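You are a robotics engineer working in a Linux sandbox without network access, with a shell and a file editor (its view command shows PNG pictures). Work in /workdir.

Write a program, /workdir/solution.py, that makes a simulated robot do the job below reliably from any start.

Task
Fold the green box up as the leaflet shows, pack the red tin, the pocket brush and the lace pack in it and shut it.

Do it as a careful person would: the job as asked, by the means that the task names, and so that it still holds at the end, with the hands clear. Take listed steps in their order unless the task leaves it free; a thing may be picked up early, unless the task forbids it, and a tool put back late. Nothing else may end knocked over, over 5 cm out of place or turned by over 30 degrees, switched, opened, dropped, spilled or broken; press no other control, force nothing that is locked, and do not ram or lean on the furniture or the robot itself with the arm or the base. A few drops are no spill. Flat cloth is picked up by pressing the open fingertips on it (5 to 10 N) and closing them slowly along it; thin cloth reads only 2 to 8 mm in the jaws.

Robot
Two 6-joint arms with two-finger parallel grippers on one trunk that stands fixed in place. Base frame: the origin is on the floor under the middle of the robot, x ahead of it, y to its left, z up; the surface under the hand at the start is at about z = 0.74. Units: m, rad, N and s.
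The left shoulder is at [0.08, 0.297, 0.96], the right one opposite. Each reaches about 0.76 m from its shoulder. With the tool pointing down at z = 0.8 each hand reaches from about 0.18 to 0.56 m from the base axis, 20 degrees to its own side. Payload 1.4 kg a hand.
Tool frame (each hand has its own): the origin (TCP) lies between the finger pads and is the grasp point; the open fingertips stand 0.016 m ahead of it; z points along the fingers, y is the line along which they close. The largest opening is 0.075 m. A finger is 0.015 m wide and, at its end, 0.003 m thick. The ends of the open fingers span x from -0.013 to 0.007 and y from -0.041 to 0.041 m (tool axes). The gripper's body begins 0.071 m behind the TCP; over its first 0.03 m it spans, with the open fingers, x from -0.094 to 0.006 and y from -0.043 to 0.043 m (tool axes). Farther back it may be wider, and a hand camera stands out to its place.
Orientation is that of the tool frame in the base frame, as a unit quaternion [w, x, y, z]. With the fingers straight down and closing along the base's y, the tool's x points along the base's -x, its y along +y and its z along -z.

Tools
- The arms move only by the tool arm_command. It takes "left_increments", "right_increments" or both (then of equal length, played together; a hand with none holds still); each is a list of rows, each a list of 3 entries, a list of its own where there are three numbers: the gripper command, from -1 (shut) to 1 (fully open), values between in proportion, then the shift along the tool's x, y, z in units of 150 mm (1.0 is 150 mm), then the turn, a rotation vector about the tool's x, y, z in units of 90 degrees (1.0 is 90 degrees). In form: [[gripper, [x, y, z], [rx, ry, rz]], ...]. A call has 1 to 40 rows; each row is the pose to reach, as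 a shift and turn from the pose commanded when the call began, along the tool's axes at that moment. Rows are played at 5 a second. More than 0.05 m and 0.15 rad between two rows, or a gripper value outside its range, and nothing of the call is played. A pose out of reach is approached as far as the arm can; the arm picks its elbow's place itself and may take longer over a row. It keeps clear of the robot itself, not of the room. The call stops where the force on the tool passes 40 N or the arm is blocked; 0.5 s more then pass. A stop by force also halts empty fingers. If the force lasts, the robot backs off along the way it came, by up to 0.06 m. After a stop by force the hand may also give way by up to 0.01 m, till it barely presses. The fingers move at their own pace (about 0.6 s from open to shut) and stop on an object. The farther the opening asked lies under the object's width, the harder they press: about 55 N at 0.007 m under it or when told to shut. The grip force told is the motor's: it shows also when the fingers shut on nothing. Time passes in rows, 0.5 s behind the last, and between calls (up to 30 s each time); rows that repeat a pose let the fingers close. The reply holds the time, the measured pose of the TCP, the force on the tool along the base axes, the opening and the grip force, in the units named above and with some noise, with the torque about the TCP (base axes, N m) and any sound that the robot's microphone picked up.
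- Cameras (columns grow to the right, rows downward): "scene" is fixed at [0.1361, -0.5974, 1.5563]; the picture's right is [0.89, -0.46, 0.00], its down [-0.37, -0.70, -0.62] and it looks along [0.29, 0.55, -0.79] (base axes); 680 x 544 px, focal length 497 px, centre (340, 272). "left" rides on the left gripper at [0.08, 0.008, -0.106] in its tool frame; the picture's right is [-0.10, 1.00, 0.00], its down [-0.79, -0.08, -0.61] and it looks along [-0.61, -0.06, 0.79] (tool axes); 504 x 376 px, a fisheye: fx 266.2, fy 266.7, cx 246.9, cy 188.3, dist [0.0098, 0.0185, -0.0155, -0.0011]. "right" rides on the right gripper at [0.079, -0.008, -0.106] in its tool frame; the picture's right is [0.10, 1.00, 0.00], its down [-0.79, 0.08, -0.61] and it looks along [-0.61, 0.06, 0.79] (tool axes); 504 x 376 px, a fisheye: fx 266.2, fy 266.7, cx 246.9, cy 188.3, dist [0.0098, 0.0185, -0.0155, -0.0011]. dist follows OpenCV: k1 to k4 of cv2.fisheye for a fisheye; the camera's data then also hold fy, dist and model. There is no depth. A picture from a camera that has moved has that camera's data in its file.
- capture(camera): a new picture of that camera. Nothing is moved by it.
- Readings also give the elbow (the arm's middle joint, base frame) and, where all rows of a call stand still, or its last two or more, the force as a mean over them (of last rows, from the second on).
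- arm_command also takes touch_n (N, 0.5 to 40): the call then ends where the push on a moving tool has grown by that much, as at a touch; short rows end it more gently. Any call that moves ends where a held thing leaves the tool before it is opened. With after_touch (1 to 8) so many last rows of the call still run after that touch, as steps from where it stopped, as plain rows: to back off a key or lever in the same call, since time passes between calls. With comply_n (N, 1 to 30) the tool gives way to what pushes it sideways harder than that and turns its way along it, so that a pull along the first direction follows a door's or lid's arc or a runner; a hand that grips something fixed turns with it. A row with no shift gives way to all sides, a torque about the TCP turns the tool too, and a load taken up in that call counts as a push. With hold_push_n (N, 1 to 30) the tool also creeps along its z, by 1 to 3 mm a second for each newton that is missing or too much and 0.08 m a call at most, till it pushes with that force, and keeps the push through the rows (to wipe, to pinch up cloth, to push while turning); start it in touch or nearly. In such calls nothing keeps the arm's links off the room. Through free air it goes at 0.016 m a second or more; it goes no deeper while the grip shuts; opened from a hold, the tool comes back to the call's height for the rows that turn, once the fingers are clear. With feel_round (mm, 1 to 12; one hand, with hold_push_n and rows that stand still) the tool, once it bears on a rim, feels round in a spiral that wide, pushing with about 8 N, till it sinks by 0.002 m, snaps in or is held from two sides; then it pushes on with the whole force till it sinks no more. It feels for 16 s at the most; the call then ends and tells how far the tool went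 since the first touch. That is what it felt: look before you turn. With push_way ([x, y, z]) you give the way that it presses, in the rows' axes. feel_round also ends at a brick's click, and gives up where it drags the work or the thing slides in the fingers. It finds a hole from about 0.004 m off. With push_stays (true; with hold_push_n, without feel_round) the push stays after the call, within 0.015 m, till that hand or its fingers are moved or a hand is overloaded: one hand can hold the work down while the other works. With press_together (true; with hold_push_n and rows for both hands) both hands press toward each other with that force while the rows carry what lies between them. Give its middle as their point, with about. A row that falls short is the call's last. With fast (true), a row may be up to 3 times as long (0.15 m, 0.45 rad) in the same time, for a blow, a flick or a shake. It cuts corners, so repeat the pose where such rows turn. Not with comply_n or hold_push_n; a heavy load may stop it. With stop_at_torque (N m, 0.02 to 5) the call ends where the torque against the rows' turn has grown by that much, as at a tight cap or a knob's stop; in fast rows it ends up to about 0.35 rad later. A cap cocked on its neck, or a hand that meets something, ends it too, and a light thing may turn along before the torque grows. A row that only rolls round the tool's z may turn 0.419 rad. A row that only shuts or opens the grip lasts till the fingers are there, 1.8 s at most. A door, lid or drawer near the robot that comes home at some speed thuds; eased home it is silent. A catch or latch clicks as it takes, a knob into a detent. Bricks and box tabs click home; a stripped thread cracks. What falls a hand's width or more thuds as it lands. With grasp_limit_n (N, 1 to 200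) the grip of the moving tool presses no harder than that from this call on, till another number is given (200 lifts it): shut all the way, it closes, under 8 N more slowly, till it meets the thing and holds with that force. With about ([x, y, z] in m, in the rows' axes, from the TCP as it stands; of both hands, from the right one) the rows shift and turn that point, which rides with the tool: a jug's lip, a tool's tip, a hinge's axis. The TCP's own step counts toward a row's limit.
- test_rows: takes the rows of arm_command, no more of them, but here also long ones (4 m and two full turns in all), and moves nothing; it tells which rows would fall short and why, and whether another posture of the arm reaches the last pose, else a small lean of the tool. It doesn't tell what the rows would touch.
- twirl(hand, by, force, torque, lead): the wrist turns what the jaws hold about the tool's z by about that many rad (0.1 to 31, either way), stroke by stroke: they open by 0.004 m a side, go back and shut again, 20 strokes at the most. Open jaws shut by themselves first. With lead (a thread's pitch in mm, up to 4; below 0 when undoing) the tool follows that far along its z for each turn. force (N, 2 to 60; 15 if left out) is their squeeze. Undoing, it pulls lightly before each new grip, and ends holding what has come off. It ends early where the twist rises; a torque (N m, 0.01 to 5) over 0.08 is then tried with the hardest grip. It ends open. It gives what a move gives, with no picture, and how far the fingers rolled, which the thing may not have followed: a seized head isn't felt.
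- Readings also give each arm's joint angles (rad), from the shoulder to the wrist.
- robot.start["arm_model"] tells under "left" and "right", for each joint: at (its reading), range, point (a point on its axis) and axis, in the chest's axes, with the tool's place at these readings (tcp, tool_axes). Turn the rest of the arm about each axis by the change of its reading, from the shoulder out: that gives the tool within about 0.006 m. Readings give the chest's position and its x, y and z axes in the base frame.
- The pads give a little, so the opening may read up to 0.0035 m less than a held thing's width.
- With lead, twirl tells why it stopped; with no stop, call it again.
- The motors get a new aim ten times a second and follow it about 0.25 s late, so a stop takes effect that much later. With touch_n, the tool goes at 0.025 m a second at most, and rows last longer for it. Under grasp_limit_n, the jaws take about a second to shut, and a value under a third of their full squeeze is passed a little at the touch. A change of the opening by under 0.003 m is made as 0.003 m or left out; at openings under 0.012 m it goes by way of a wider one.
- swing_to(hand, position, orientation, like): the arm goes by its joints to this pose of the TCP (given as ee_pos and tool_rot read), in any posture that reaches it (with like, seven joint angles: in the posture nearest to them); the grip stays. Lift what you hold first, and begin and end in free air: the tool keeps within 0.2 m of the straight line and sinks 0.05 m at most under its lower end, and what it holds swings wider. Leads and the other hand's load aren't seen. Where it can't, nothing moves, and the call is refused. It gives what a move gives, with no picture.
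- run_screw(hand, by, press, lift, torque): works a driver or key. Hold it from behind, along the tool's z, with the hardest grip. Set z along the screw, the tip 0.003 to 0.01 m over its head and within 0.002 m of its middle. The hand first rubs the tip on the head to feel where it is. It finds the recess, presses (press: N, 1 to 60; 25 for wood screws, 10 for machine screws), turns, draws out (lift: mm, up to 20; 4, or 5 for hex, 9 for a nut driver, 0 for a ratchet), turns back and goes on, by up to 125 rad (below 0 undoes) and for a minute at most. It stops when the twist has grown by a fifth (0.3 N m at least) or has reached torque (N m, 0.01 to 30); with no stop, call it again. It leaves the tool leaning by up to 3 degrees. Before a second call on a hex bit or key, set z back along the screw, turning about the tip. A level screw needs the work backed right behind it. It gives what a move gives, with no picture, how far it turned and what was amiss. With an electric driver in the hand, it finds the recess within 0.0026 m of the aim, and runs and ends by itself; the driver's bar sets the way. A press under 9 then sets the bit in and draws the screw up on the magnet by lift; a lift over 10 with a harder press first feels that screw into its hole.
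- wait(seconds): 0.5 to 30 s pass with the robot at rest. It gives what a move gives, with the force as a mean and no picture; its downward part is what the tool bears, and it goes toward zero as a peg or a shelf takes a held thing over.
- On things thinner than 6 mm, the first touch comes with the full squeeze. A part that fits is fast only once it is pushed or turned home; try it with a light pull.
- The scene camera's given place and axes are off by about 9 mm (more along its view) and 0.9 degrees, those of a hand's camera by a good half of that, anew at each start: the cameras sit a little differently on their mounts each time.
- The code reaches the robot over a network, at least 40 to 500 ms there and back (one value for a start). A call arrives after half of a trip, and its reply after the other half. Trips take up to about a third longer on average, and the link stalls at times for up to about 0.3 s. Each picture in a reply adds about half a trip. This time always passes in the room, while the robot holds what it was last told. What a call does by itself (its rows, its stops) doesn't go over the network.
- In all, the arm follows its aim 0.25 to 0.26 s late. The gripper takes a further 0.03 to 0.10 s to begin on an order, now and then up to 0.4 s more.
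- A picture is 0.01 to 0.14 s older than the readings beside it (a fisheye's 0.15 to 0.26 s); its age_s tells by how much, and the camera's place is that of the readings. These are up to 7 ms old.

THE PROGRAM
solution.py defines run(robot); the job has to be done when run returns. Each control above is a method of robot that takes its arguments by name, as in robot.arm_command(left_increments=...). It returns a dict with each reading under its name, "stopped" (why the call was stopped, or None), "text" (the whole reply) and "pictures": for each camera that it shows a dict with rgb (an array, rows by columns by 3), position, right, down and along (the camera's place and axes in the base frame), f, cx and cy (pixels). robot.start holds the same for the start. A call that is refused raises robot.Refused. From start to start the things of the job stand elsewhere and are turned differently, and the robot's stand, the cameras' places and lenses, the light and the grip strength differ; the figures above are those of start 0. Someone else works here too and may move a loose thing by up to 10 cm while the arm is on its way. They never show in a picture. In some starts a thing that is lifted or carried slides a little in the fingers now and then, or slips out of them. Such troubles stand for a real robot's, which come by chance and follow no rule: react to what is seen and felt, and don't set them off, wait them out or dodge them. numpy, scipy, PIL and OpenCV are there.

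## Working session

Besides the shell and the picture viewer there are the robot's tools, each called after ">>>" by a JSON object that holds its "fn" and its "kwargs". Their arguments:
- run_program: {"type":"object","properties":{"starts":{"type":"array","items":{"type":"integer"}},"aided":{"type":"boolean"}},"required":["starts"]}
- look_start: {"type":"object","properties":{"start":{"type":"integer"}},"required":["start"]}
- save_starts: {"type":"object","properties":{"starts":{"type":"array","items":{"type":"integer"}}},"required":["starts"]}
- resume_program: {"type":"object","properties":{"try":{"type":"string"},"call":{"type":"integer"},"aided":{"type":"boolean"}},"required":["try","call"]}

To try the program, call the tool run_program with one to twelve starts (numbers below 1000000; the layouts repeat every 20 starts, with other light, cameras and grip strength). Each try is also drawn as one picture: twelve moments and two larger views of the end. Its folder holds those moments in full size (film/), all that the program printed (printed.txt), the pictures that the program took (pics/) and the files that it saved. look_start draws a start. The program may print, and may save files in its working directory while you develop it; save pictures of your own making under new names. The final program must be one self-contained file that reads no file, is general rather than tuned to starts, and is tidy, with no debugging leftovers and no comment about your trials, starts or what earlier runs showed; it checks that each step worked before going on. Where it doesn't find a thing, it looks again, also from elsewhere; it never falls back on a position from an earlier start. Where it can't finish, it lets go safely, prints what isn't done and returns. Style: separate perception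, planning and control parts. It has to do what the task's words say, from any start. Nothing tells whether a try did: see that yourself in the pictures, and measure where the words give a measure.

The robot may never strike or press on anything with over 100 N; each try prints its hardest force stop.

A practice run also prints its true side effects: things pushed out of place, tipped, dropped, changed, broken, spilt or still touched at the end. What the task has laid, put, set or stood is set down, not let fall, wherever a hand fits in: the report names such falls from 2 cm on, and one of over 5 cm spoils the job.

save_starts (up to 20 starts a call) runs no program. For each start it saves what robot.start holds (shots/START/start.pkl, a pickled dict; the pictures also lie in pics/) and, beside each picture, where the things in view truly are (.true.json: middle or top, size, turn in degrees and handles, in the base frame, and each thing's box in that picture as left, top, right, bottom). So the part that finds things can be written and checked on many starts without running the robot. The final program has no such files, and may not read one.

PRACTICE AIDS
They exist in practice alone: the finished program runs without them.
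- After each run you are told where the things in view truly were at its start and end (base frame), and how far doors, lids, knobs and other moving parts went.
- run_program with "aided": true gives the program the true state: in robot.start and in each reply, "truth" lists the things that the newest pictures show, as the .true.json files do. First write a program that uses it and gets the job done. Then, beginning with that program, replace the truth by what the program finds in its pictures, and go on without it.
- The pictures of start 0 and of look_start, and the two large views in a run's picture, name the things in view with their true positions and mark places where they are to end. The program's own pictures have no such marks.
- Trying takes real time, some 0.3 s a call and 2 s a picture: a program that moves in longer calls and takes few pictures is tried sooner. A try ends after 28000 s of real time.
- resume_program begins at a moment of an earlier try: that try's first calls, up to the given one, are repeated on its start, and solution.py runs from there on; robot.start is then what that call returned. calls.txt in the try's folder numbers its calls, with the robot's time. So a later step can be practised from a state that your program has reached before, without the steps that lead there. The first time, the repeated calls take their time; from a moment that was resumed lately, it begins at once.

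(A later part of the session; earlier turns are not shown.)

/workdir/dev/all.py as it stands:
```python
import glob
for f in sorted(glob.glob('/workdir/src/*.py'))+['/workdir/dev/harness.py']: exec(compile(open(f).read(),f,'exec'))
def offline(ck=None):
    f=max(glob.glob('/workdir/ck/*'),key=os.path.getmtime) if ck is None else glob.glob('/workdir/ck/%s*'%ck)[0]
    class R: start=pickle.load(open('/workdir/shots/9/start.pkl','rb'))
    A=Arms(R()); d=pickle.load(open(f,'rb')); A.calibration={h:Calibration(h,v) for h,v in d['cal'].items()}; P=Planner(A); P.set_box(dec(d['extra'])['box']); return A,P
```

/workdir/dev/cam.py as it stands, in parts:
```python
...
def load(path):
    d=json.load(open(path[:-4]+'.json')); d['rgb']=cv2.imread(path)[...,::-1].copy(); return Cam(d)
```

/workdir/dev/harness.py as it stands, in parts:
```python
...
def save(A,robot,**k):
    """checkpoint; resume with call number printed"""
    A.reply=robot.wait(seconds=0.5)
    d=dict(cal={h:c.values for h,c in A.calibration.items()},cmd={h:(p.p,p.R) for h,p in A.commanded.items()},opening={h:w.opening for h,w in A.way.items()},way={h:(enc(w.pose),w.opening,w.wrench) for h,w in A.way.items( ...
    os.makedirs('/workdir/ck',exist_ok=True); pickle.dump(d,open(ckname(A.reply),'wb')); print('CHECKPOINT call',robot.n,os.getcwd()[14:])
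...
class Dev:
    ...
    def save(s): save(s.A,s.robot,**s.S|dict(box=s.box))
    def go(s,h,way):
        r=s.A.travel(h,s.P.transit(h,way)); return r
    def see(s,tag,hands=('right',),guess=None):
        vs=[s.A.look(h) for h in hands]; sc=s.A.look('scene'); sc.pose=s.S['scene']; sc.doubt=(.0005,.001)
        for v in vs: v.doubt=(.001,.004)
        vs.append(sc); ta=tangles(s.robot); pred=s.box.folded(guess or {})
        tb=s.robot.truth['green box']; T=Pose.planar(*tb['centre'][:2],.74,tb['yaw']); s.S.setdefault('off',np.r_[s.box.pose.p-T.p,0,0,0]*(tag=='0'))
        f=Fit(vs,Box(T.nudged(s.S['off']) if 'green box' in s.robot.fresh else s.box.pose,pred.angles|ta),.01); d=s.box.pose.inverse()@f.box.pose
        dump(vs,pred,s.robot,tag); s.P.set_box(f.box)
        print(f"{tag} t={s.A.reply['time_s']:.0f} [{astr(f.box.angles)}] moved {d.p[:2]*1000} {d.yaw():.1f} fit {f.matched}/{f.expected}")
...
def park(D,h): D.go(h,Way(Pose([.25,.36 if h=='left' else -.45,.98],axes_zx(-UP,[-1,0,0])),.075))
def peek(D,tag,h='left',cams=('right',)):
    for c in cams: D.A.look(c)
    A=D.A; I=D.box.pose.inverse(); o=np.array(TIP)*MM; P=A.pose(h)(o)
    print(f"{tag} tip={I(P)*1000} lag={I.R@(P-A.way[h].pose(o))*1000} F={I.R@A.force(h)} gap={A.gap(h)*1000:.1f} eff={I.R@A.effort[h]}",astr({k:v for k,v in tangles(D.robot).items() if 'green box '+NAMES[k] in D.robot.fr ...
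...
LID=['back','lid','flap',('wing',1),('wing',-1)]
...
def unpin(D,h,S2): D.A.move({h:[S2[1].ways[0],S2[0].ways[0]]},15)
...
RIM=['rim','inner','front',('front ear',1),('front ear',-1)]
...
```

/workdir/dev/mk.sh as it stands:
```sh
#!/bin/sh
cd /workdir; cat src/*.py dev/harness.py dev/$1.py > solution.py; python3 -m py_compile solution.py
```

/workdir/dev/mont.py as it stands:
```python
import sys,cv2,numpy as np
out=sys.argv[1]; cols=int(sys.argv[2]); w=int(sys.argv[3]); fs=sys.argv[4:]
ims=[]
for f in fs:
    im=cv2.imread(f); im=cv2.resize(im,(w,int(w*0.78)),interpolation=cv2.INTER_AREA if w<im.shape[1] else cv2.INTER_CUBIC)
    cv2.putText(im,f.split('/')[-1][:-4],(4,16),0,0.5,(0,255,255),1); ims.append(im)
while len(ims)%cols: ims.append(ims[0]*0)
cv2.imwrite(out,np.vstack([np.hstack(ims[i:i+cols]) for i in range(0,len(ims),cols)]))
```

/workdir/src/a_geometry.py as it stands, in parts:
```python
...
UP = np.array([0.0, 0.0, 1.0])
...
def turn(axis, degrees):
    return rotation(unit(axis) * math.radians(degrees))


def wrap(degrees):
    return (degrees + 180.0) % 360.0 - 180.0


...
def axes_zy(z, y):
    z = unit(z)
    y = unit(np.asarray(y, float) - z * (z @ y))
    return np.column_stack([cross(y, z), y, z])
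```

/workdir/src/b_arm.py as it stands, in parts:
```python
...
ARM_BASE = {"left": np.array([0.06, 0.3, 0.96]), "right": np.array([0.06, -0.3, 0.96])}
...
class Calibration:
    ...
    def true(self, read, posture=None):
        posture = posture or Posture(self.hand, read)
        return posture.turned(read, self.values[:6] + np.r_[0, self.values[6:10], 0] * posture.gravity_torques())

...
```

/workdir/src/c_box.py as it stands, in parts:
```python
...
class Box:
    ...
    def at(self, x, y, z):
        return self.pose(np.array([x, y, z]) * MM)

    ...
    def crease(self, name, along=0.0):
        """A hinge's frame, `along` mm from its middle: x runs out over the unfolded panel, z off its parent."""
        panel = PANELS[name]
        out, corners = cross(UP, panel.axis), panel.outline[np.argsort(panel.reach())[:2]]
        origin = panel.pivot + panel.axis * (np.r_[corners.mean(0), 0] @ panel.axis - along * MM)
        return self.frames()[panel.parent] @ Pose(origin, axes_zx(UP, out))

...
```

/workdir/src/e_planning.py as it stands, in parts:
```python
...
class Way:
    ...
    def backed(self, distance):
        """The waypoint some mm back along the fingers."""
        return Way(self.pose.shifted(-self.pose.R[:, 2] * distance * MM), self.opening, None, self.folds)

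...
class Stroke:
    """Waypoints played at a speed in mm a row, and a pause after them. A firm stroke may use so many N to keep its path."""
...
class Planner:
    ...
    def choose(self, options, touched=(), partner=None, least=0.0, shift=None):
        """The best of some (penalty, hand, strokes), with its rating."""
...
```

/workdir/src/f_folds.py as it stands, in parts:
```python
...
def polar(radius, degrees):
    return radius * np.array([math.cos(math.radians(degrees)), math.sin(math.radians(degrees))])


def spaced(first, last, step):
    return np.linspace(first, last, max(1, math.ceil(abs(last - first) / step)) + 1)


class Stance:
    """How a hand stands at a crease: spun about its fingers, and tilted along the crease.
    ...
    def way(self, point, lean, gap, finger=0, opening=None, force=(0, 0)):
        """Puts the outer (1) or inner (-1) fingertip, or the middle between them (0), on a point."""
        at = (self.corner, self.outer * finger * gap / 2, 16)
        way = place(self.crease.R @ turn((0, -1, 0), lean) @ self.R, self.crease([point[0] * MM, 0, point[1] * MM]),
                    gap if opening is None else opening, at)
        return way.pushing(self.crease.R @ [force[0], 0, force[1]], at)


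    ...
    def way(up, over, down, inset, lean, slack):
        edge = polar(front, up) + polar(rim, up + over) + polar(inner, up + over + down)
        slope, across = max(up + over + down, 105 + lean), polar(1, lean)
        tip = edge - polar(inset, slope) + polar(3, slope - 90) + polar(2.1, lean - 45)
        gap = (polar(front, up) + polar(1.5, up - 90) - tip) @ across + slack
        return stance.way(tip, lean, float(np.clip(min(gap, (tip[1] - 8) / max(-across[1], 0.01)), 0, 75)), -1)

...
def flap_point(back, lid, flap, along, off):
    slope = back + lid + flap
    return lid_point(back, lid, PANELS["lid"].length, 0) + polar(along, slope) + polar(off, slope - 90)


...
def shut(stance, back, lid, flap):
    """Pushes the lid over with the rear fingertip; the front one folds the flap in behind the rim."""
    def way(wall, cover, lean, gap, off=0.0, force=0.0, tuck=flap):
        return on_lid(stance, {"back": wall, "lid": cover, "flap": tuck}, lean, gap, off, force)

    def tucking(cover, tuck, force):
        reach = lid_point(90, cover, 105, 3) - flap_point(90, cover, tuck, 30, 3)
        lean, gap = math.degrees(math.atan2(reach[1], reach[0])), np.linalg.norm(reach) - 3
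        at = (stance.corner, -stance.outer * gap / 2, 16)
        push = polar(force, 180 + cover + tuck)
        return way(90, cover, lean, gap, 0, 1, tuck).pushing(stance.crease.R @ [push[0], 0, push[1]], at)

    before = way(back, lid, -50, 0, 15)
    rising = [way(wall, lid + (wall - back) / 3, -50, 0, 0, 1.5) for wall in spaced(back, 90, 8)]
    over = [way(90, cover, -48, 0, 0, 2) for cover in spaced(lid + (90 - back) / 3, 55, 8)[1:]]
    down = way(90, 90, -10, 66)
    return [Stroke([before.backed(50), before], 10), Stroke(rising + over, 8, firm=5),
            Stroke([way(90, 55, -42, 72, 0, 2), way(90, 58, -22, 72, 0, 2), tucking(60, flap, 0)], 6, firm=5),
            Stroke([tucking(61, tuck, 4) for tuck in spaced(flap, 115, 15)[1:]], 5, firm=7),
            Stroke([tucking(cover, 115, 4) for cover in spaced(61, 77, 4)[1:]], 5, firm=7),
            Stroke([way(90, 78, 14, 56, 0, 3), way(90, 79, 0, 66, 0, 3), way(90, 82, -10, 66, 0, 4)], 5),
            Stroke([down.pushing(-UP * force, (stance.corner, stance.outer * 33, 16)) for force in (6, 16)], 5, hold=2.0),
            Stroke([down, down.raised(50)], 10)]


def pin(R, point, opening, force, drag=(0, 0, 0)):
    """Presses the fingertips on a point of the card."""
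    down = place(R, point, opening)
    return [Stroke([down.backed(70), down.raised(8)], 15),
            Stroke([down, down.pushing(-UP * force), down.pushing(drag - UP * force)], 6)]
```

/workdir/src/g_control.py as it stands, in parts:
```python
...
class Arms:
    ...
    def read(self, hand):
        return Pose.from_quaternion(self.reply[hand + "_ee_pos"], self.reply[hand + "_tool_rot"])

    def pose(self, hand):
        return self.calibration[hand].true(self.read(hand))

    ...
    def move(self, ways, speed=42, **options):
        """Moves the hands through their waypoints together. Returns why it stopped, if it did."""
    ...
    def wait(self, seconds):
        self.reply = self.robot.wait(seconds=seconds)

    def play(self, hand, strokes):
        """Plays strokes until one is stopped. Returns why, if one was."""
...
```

```bash
cd /workdir && python3 - <<'E'
s=open('src/f_folds.py').read()
s=s.replace("        push = polar(force, 180 + cover + tuck)\n","        push = polar(force, cover + 255)\n")
s=s.replace("flap_point(90, cover, tuck, 30, 3)","flap_point(90, cover, tuck, 33, 3)")
s=s.replace("Stroke([tucking(61, tuck, 4) for tuck in spaced(flap, 115, 15)[1:]], 5, firm=7)","Stroke([tucking(61, tuck, 5) for tuck in spaced(flap, 114, 11)[1:]], 5, firm=7, settle=1.5)")
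s=s.replace("Stroke([tucking(cover, 115, 4) for cover in spaced(61, 77, 4)[1:]], 5, firm=7)","Stroke([tucking(cover, 114, 5) for cover in spaced(61, 76, 4)[1:]], 5, firm=7)")
open('src/f_folds.py','w').write(s)
E
cat > dev/x1.py <<'E'
def run(robot):
    D=Dev(robot); A=D.A; D.see('a',('left',))
    b=D.box; a=b.angles; r,h,S=D.P.choose([(0,'right',shut(Stance(b.crease('back',30),sp,20),a['back'],a['lid'],a['flap'])) for sp in(0,180)],LID+RIM); print(r)
    o=[(0,'left',pin(b.pose.R@turn((1,0,0),70)@turn((0,1,0),20)@axes_zy(-UP,(1,0,0))@turn(UP,90),b.at(38,-78,62),0,16,b.way(0,1,0)*2))]
    S2=o[0][2]; D.go('left',S2[0].ways[0]); A.play('left',S2); D.go('right',S[0].ways[0])
    for k,x in enumerate(S):
        A.play(h,[x])
        if k: peek(D,'s%d'%k,h,('left','right')); tb=D.robot.truth['green box']; print('    box',tb['centre'],tb['yaw'],tb['tilt'])
        if k==1: D.save()
        if k==4: D.save(); unpin(D,'left',S2); A.move({'left':[S2[0].ways[0].backed(40)]})
    park(D,'right'); A.wait(10); D.see('end')
E
sh dev/mk.sh x1
```

```text
(no output)
```

>>> {"fn": "resume_program", "kwargs": {"try": "044_start14", "call": 496, "aided": true}}

```text
start 14: the program ran to its end; ended at 1154 s after 59 calls; force stops 0; side effects: none; picture: runs/045_start14/film.png
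truly, at the start (base frame, m): green box middle [0.362, -0.159, 0.741], turned 175.0 degrees; red tin middle [0.261, 0.217, 0.757], turned -117.0 degrees; green box inside top [0.362, -0.161, 0.743], turned 175.0 degrees; pocket brush middle [0.337, 0.178, 0.758], turned -117.0 degrees; lace pack middle [0.408, 0.142, 0.756], turned -117.0 degrees; goods board middle [0.328, 0.183, 0.744], turned -117.0 degrees; green box right side middle [0.242, -0.148, 0.741], turned to -0.0 degrees (shut 90.0, open 0.0); green box right front ear middle [0.252, -0.041, 0.741], turned to -0.0 degrees (shut 90.0, open 0.0); green box front wall middle [0.373, -0.049, 0.741], turned to -0.0 degrees (shut 90.0, open 0.0); green box right back ear middle [0.232, -0.255, 0.741], turned to 0.0 degrees (shut 90.0, open 0.0); green box back wall middle [0.352, -0.269, 0.741], turned to -0.0 degrees (shut 90.0, open 0.0); green box wall top middle [0.376, -0.017, 0.741], turned to -0.0 degrees (shut 90.0, open 0.0); green box inner wall middle [0.379, 0.015, 0.741], turned to -0.0 degrees (shut 90.0, open 0.0); green box left side middle [0.482, -0.171, 0.741], turned to 0.0 degrees (shut 90.0, open 0.0); green box left front ear middle [0.492, -0.063, 0.741], turned to -0.0 degrees (shut 90.0, open 0.0); green box left back ear middle [0.472, -0.278, 0.741], turned to 0.0 degrees (shut 90.0, open 0.0)
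truly, at the end (base frame, m): red tin middle [0.261, 0.217, 0.757], turned -117.0 degrees; pocket brush middle [0.337, 0.178, 0.758], turned -117.0 degrees; lace pack middle [0.408, 0.142, 0.756], turned -117.0 degrees; green box wall top middle [0.396, -0.079, 0.799], turned to 94.3 degrees (shut 90.0, open 0.0); green box front wall middle [0.397, -0.076, 0.771], turned to 89.5 degrees (shut 90.0, open 0.0); green box inner wall middle [0.395, -0.083, 0.77], turned to 85.0 degrees (shut 90.0, open 0.0); goods board middle [0.328, 0.183, 0.744], turned -117.0 degrees; green box right side middle [0.29, -0.137, 0.771], turned to 89.8 degrees (shut 90.0, open 0.0); green box right lid wing middle [0.295, -0.142, 0.776], turned to 91.6 degrees (shut 90.0, open 0.0); green box lid middle [0.378, -0.163, 0.799], turned to 92.7 degrees (shut 90.0, open 0.0); green box left side middle [0.47, -0.175, 0.771], turned to 89.8 degrees (shut 90.0, open 0.0); green box back wall middle [0.363, -0.237, 0.771], turned to 87.9 degrees (shut 90.0, open 0.0); leaflet middle [0.694, -0.089, 0.873], turned -95.0 degrees
truly, parts that move: green box right side turns from 90 (shut) to 0 (open) degrees: -0 at the start, -0 to 89.8 on the way, 89.8 at the end; green box right front ear turns from 90 (shut) to 0 (open) degrees: -0 at the start, -0 to 89.6 on the way, 89.6 at the end; green box front wall turns from 90 (shut) to 0 (open) degrees: -0 at the start, -0 to 90.3 on the way, 89.5 at the end; green box right back ear turns from 90 (shut) to 0 (open) degrees: 0 at the start, 0 to 90 on the way, 89.5 at the end; green box back wall turns from 90 (shut) to 0 (open) degrees: -0 at the start, -0 to 90.4 on the way, 87.9 at the end; green box wall top turns from 90 (shut) to 0 (open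) degrees: -0 at the start, -0 to 94.4 on the way, 94.3 at the end; green box inner wall turns from 90 (shut) to 0 (open) degrees: -0 at the start, -0 to 85 on the way, 85 at the end; green box left side turns from 90 (shut) to 0 (open) degrees: 0 at the start, 0 to 89.8 on the way, 89.8 at the end
a t=1060 [fr90 ri94 in85 ba27 li2 fl70 s+90 fe+90 be+85 w+92 s-90 fe-90 be-85 w-93] moved [11.  -3.4] -5.7 fit 119/259
1.0
s1 tip=[-38.6  -0.5 126. ] lag=[ 0.8  0.3 -1.1] F=[-1.9  1.3  1.3] gap=0.0 eff=[-0.3 -1.9 -0.2] fr90 ri94 in85 ba90 li55 fl70 s+90 fe+90 w+92 be-90 w-93
    box [0.38, -0.161, 0.752] 168.0 8
CHECKPOINT call 519 045_start14
s2 tip=[-42.9 -46.3 122.3] lag=[-3.5 -3.   4.3] F=[-2.3 -2.1  1.1] gap=69.3 eff=[-0.6 -0.4 -0.3] fr90 ri94 in85 ba90 li62 fl70 s+90 fe+90 w+92 s-90 w-93
    box [0.38, -0.161, 0.751] 168.0 7
s3 tip=[-38.9 -35.6 109.3] lag=[ 0.5 -1.3  0.2] F=[ 2.2 -0.3  0.5] gap=47.9 eff=[ 0.6 -2.4  3.4] fr90 ri94 in85 ba86 li70 fl98 s+90 fe+90 w+92 s-90 w-92
    box [0.379, -0.161, 0.747] 168.0 4
s4 tip=[-38.3 -42.   78.3] lag=[1.1 1.1 0.9] F=[3.7 3.7 0.6] gap=47.9 eff=[-0.1 -2.5  2.5] fr90 ri94 in85 ba87 li83 fl98 s+90 fe+90 w+92 s-90 w-92
    box [0.378, -0.161, 0.746] 168.0 3
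CHECKPOINT call 539 045_start14
s5 tip=[-33.3 -48.5  74. ] lag=[  6.1   7.3 -11. ] F=[-3.3 -3.6 -0.2] gap=66.8 eff=[0. 0. 0.] fr90 ri94 in85 ba88 li90 fl89 s+90 fe+90 w+92 s-90 w-92
    box [0.377, -0.158, 0.741] 168.0 0
s6 tip=[-29.  -52.8  62.8] lag=[10.4 12.5 -7.6] F=[ 0.8  1.5 15.4] gap=66.8 eff=[0. 0. 0.] fr90 ri94 in85 ba89 li93 fl87 s+90 fe+90 w+92 s-90 w-92
    box [0.377, -0.158, 0.741] 168.0 0
s7 tip=[-39.3 -62.5 116.9] lag=[ 0.1  2.9 -3.4] F=[-0.2  0.9 -2.4] gap=66.9 eff=[0. 0. 0.] fr90 ri94 in85 li93 fl87 s+90 fe+90 w+92 s-90 w-92
    box [0.38, -0.156, 0.742] 168.0 0
end t=1153 [fr90 ri94 in85 ba88 li93 fl87 s+90 fe+90 be+90 w+92 s-90 fe-90 be-89 w-92] moved [-8.8  1. ] -0.8 fit 377/429
```

```bash
cd /workdir
P=runs/045_start14/pics; L=($(ls $P/*_left.png)); R=($(ls $P/*_right.png)); python3 dev/mont.py v/m.png 4 400 ${L[@]:1:4} ${R[@]:1:3} ${R[@]:5:1} ${L[@]:6:2} ${R[@]: -1} $(ls $P/*_scene.png | tail -1)
```

```text
(no output)
```

View /workdir/v/m.png

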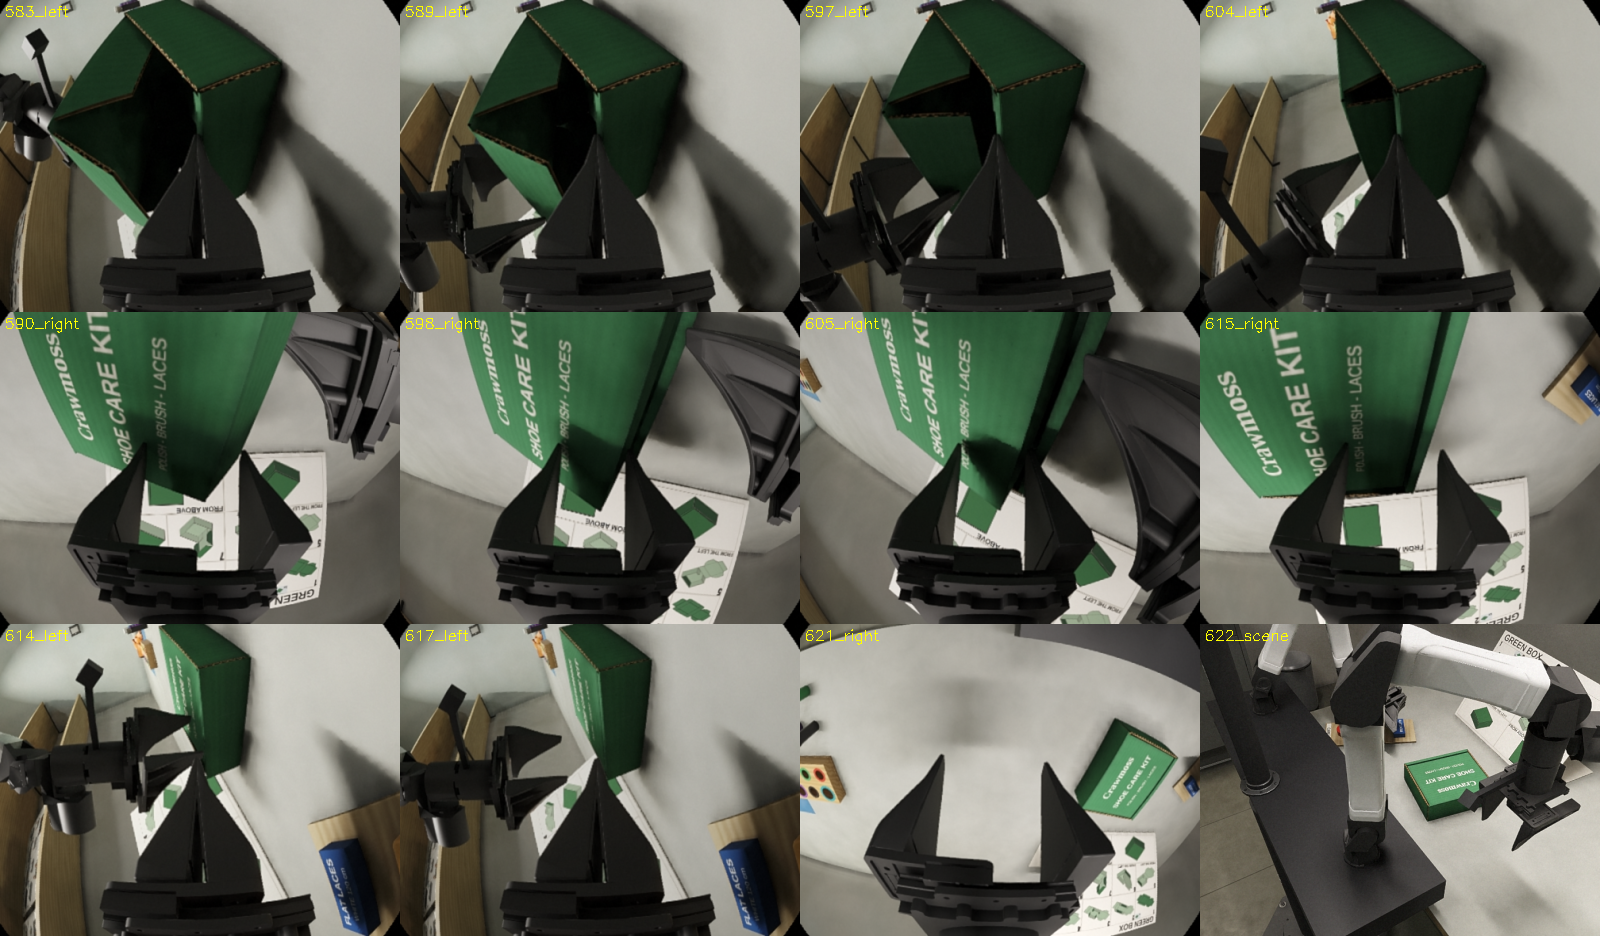

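```bash
cd /workdir && cat dev/lay.py; ls shots/0 shots/0/pics; python3 - <<'E'
import json,glob
names={}
for k in range(20):
    T={}
    for f in glob.glob(f'shots/{k}/pics/*.true.json'):
        d=json.load(open(f))
        for t in (d if isinstance(d,list) else d.get('things',d.get('truth'))): T[t['name']]=t
    g=lambda n:(T[n].get('centre') or T[n].get('top'))[:2]+[T[n].get('yaw')] if n in T else None
    print(k,g('green box'),g('goods board'),g('leaflet'),[n for n in T if not n.startswith('green box') and n not in('goods board','leaflet','red tin','pocket brush','lace pack')])
    if 'leaflet' in T: L=T['leaflet']
print(L)
E
```

```text
exec(open('/workdir/dev/all.py').read())
import json
ims=[]
for n in range(20):
    st=pickle.load(open(f'/workdir/shots/{n}/start.pkl','rb'))
    T={}
    for c in('left','right','scene'):
        T|={t['name']:t for t in json.load(open(f'/workdir/shots/{n}/pics/000_{c}.true.json')) if isinstance(t,dict)}
    v=View(st['pictures']['scene'],'scene')
    k=280; X,Y=np.meshgrid(1.0-np.arange(280)/k,0.55-np.arange(360)/k,indexing='ij')
    uv=v.project(np.stack([X,Y,0*X+.74],-1)); im=sample(v.rgb,uv)[...,::-1].copy(); im[~v.shows(uv)]=0
    px=lambda p:(int((0.55-p[1])*k),int((1-p[0])*k))
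    b=T.get('green box')
    if b:
        box=Box(Pose.planar(*b['centre'][:2],.74,b['yaw']))
        for nm,f in box.frames().items(): cv2.polylines(im,[np.array([px(f([*q,0])) for q in PANELS[nm].outline])],True,(0,255,255),1)
    g=T.get('goods board')
    if g:
        P=Pose.planar(*g['centre'],g['yaw']); cv2.polylines(im,[np.array([px(P([a*g['size'][0]/2,c*g['size'][1]/2,0])) for a,c in((1,1),(1,-1),(-1,-1),(-1,1))])],True,(0,0,255),1)
    for h in HANDS: cv2.circle(im,px(ARM_BASE[h]),int(.53*k),(255,0,0),1)
    cv2.putText(im,str(n),(4,20),0,.7,(0,255,255),2); ims.append(im)
cv2.imwrite('/workdir/v/lay.png',np.vstack([np.hstack(ims[i:i+5]) for i in range(0,20,5)]))
shots/0:
pics
start.pkl

shots/0/pics:
000_left.json
000_left.png
000_left.true.json
000_right.json
000_right.png
000_right.true.json
000_scene.json
000_scene.png
000_scene.true.json
0 [0.463, -0.123, 157.0] [0.483, 0.258, 31.0] None []
1 [0.428, -0.223, 145.0] None None []
2 [0.414, -0.163, 143.0] [0.489, 0.214, 114.0] None []
3 [0.519, -0.04, 143.0] None None []
4 [0.463, -0.084, 152.0] [0.475, 0.2, -69.0] None []
5 [0.453, -0.288, -167.0] None None []
6 [0.394, -0.192, -4.0] [0.313, 0.266, -96.0] None []
7 [0.417, -0.069, 163.0] None None []
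8 [0.483, -0.056, -165.0] [0.614, 0.231, -106.0] None []
9 [0.338, -0.175, 155.0] None None []
10 [0.285, -0.21, -163.0] None None []
11 [0.441, -0.197, -179.0] [0.52, 0.082, 79.0] None []
12 [0.47, -0.167, 164.0] None None []
13 [0.419, -0.118, -177.0] None None []
14 [0.362, -0.159, 175.0] [0.328, 0.183, -117.0] None []
15 [0.421, -0.168, 149.0] [0.425, 0.237, 106.0] None []
16 [0.397, -0.063, -143.0] [0.44, 0.214, -99.0] None []
17 [0.404, -0.183, 153.0] None None []
18 [0.302, -0.256, 143.0] [0.382, 0.119, 98.0] None []
19 [0.313, -0.161, -167.0] [0.311, 0.134, 92.0] None []Traceback (most recent call last):
  File "<stdin>", line 11, in <module>
NameError: name 'L' is not defined
```

```bash
cd /workdir && python3 dev/lay.py; grep -l -i leaflet shots/*/pics/*.true.json runs/04*/pics/*.json | head -3; python3 -c "
import json;d=json.load(open('shots/14/pics/000_scene.true.json'));print([t for t in d if t['name'] in('goods board','red tin','pocket brush','lace pack')])"
```

```text
Traceback (most recent call last):
  File "<string>", line 2, in <module>
    import json;d=json.load(open('shots/14/pics/000_scene.true.json'));print([t for t in d if t['name'] in('goods board','red tin','pocket brush','lace pack')])
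                                                                                              ~^^^^^^^^
TypeError: string indices must be integers, not 'str'
```

View /workdir/v/lay.png

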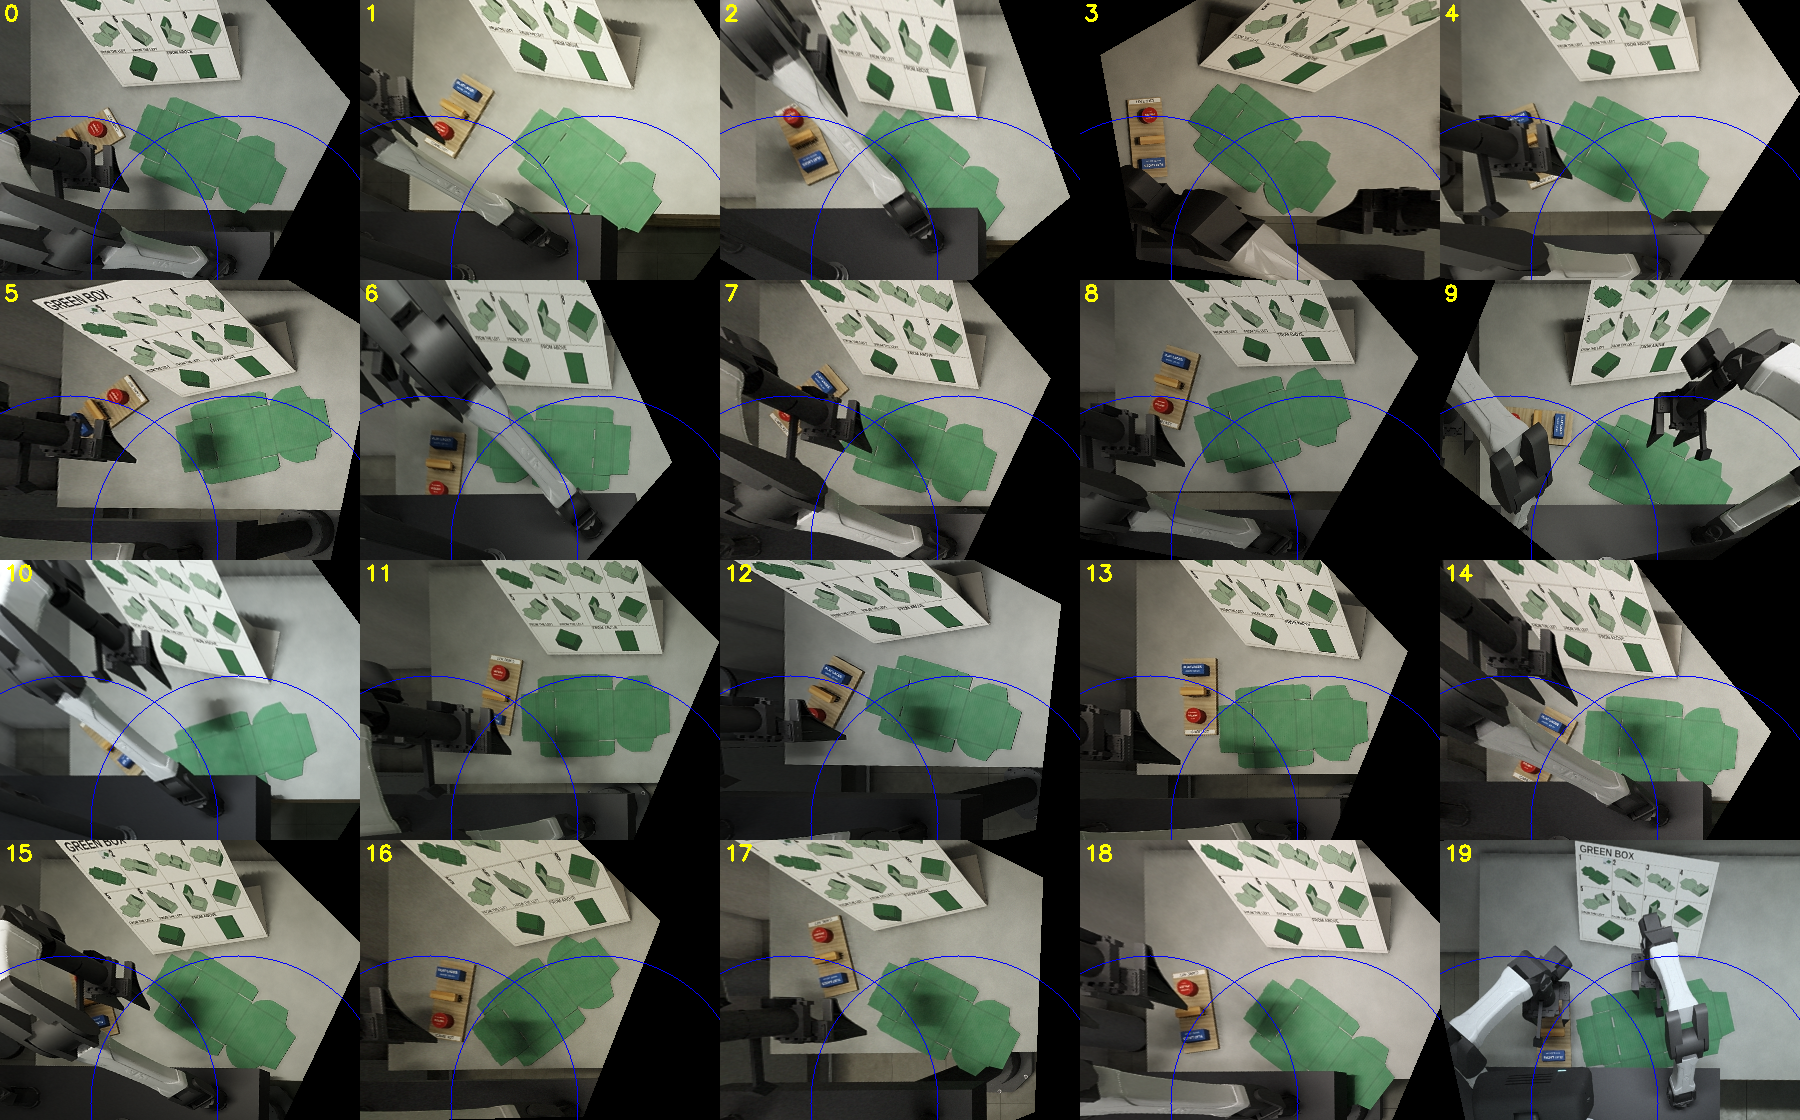

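```bash
cd /workdir && cat > dev/t4.py <<'E'
exec(open('/workdir/dev/all.py').read())
import json
def truths(k):
    T={}
    for f in glob.glob(f'/workdir/shots/{k}/pics/*.true.json'):
        d=json.load(open(f))
        for t in d.get('things',d.get('truth')): T[t['name']]=t
    return T
for k in range(20):
    T=truths(k); s=''
    for n in('red tin','pocket brush','lace pack'):
        if n not in T: s+='   %-34s'%'-'; continue
        t=T[n]; p=np.array(t['centre']); d=p-ARM_BASE['left']; hd=math.degrees(math.atan2(d[1],d[0])); s+='   %s %.3f %.3f r=%.3f rel%4.0f   '%(n[:3],p[0],p[1],np.hypot(*d[:2]),wrap(2*(t['yaw']-hd))/2)
    print(k,s)
T=truths(14); print({n:{a:b for a,b in T[n].items() if a!='box'} for n in('red tin','pocket brush','lace pack','goods board')})
E
python3 dev/t4.py
```

```text
0    red 0.521 0.194 r=0.473 rel  44      poc 0.478 0.267 r=0.419 rel  36      lac 0.437 0.335 r=0.379 rel  26   
1    red 0.513 0.211 r=0.462 rel  72      poc 0.588 0.170 r=0.544 rel  75      lac 0.658 0.132 r=0.621 rel  77   
2    red 0.558 0.245 r=0.501 rel -60      poc 0.480 0.210 r=0.430 rel -54      lac 0.407 0.178 r=0.368 rel -47   
3    red 0.589 0.328 r=0.530 rel -87      poc 0.504 0.319 r=0.444 rel -86      lac 0.424 0.311 r=0.364 rel -86   
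4    red 0.405 0.172 r=0.368 rel -49      poc 0.484 0.203 r=0.435 rel -56      lac 0.559 0.232 r=0.504 rel -61   
5    red 0.592 0.113 r=0.564 rel  57      poc 0.540 0.180 r=0.495 rel  52      lac 0.490 0.243 r=0.434 rel  46   
6    red 0.239 0.274 r=0.181 rel -88      poc 0.323 0.265 r=0.265 rel -88      lac 0.403 0.256 r=0.346 rel -89   
7    red 0.513 0.316 r=0.453 rel  40      poc 0.570 0.253 r=0.512 rel  47      lac 0.623 0.193 r=0.573 rel  53   
8    red 0.542 0.251 r=0.484 rel  80      poc 0.624 0.228 r=0.569 rel  81      lac 0.701 0.206 r=0.648 rel  82   
9    red 0.486 0.283 r=0.426 rel  -3      poc 0.478 0.199 r=0.430 rel   9      lac 0.471 0.119 r=0.449 rel  19   
10    red 0.405 0.219 r=0.354 rel -32      poc 0.344 0.159 r=0.317 rel -19      lac 0.287 0.103 r=0.301 rel  -4   
11    red 0.593 0.067 r=0.582 rel -77      poc 0.510 0.084 r=0.499 rel -75      lac 0.432 0.100 r=0.422 rel -73   
12    red 0.423 0.208 r=0.374 rel  76      poc 0.497 0.167 r=0.457 rel  79      lac 0.568 0.129 r=0.536 rel  81   
13    red 0.454 0.150 r=0.422 rel -68      poc 0.539 0.151 r=0.502 rel -72      lac 0.619 0.152 r=0.578 rel -74   
14    red 0.261 0.217 r=0.217 rel  85      poc 0.337 0.178 r=0.303 rel  87      lac 0.408 0.142 r=0.382 rel  87   
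15    red 0.497 0.258 r=0.439 rel -69      poc 0.415 0.235 r=0.361 rel -64      lac 0.338 0.213 r=0.291 rel -57   
16    red 0.366 0.227 r=0.315 rel -86      poc 0.450 0.213 r=0.400 rel -86      lac 0.529 0.200 r=0.480 rel -87   
17    red 0.671 0.175 r=0.624 rel -65      poc 0.588 0.155 r=0.548 rel -62      lac 0.510 0.137 r=0.479 rel -57   
18    red 0.457 0.129 r=0.432 rel -59      poc 0.372 0.117 r=0.362 rel -52      lac 0.293 0.106 r=0.303 rel -42   
19    red 0.386 0.136 r=0.365 rel -61      poc 0.301 0.133 r=0.293 rel -53      lac 0.221 0.131 r=0.233 rel -42   
{'red tin': {'name': 'red tin', 'centre': [0.261, 0.217, 0.757], 'size': [0.054, 0.054, 0.018], 'yaw': -117.0, 'tilt': 0, 'foot_top_z': [0.748, 0.766]}, 'pocket brush': {'name': 'pocket brush', 'centre': [0.337, 0.178, 0.758], 'size': [0.085, 0.028, 0.021], 'yaw': -117.0, 'tilt': 0, 'foot_top_z': [0.748, 0.769]}, 'lace pack': {'name': 'lace pack', 'centre': [0.408, 0.142, 0.756], 'size': [0.08, 0.036, 0.017], 'yaw': -117.0, 'tilt': 0, 'foot_top_z': [0.748, 0.765]}, 'goods board': {'name': 'goods board', 'centre': [0.328, 0.183, 0.744], 'size': [0.12, 0.28, 0.008], 'yaw': -117.0, 'tilt': 0, 'foot_top_z': [0.74, 0.748]}}
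```

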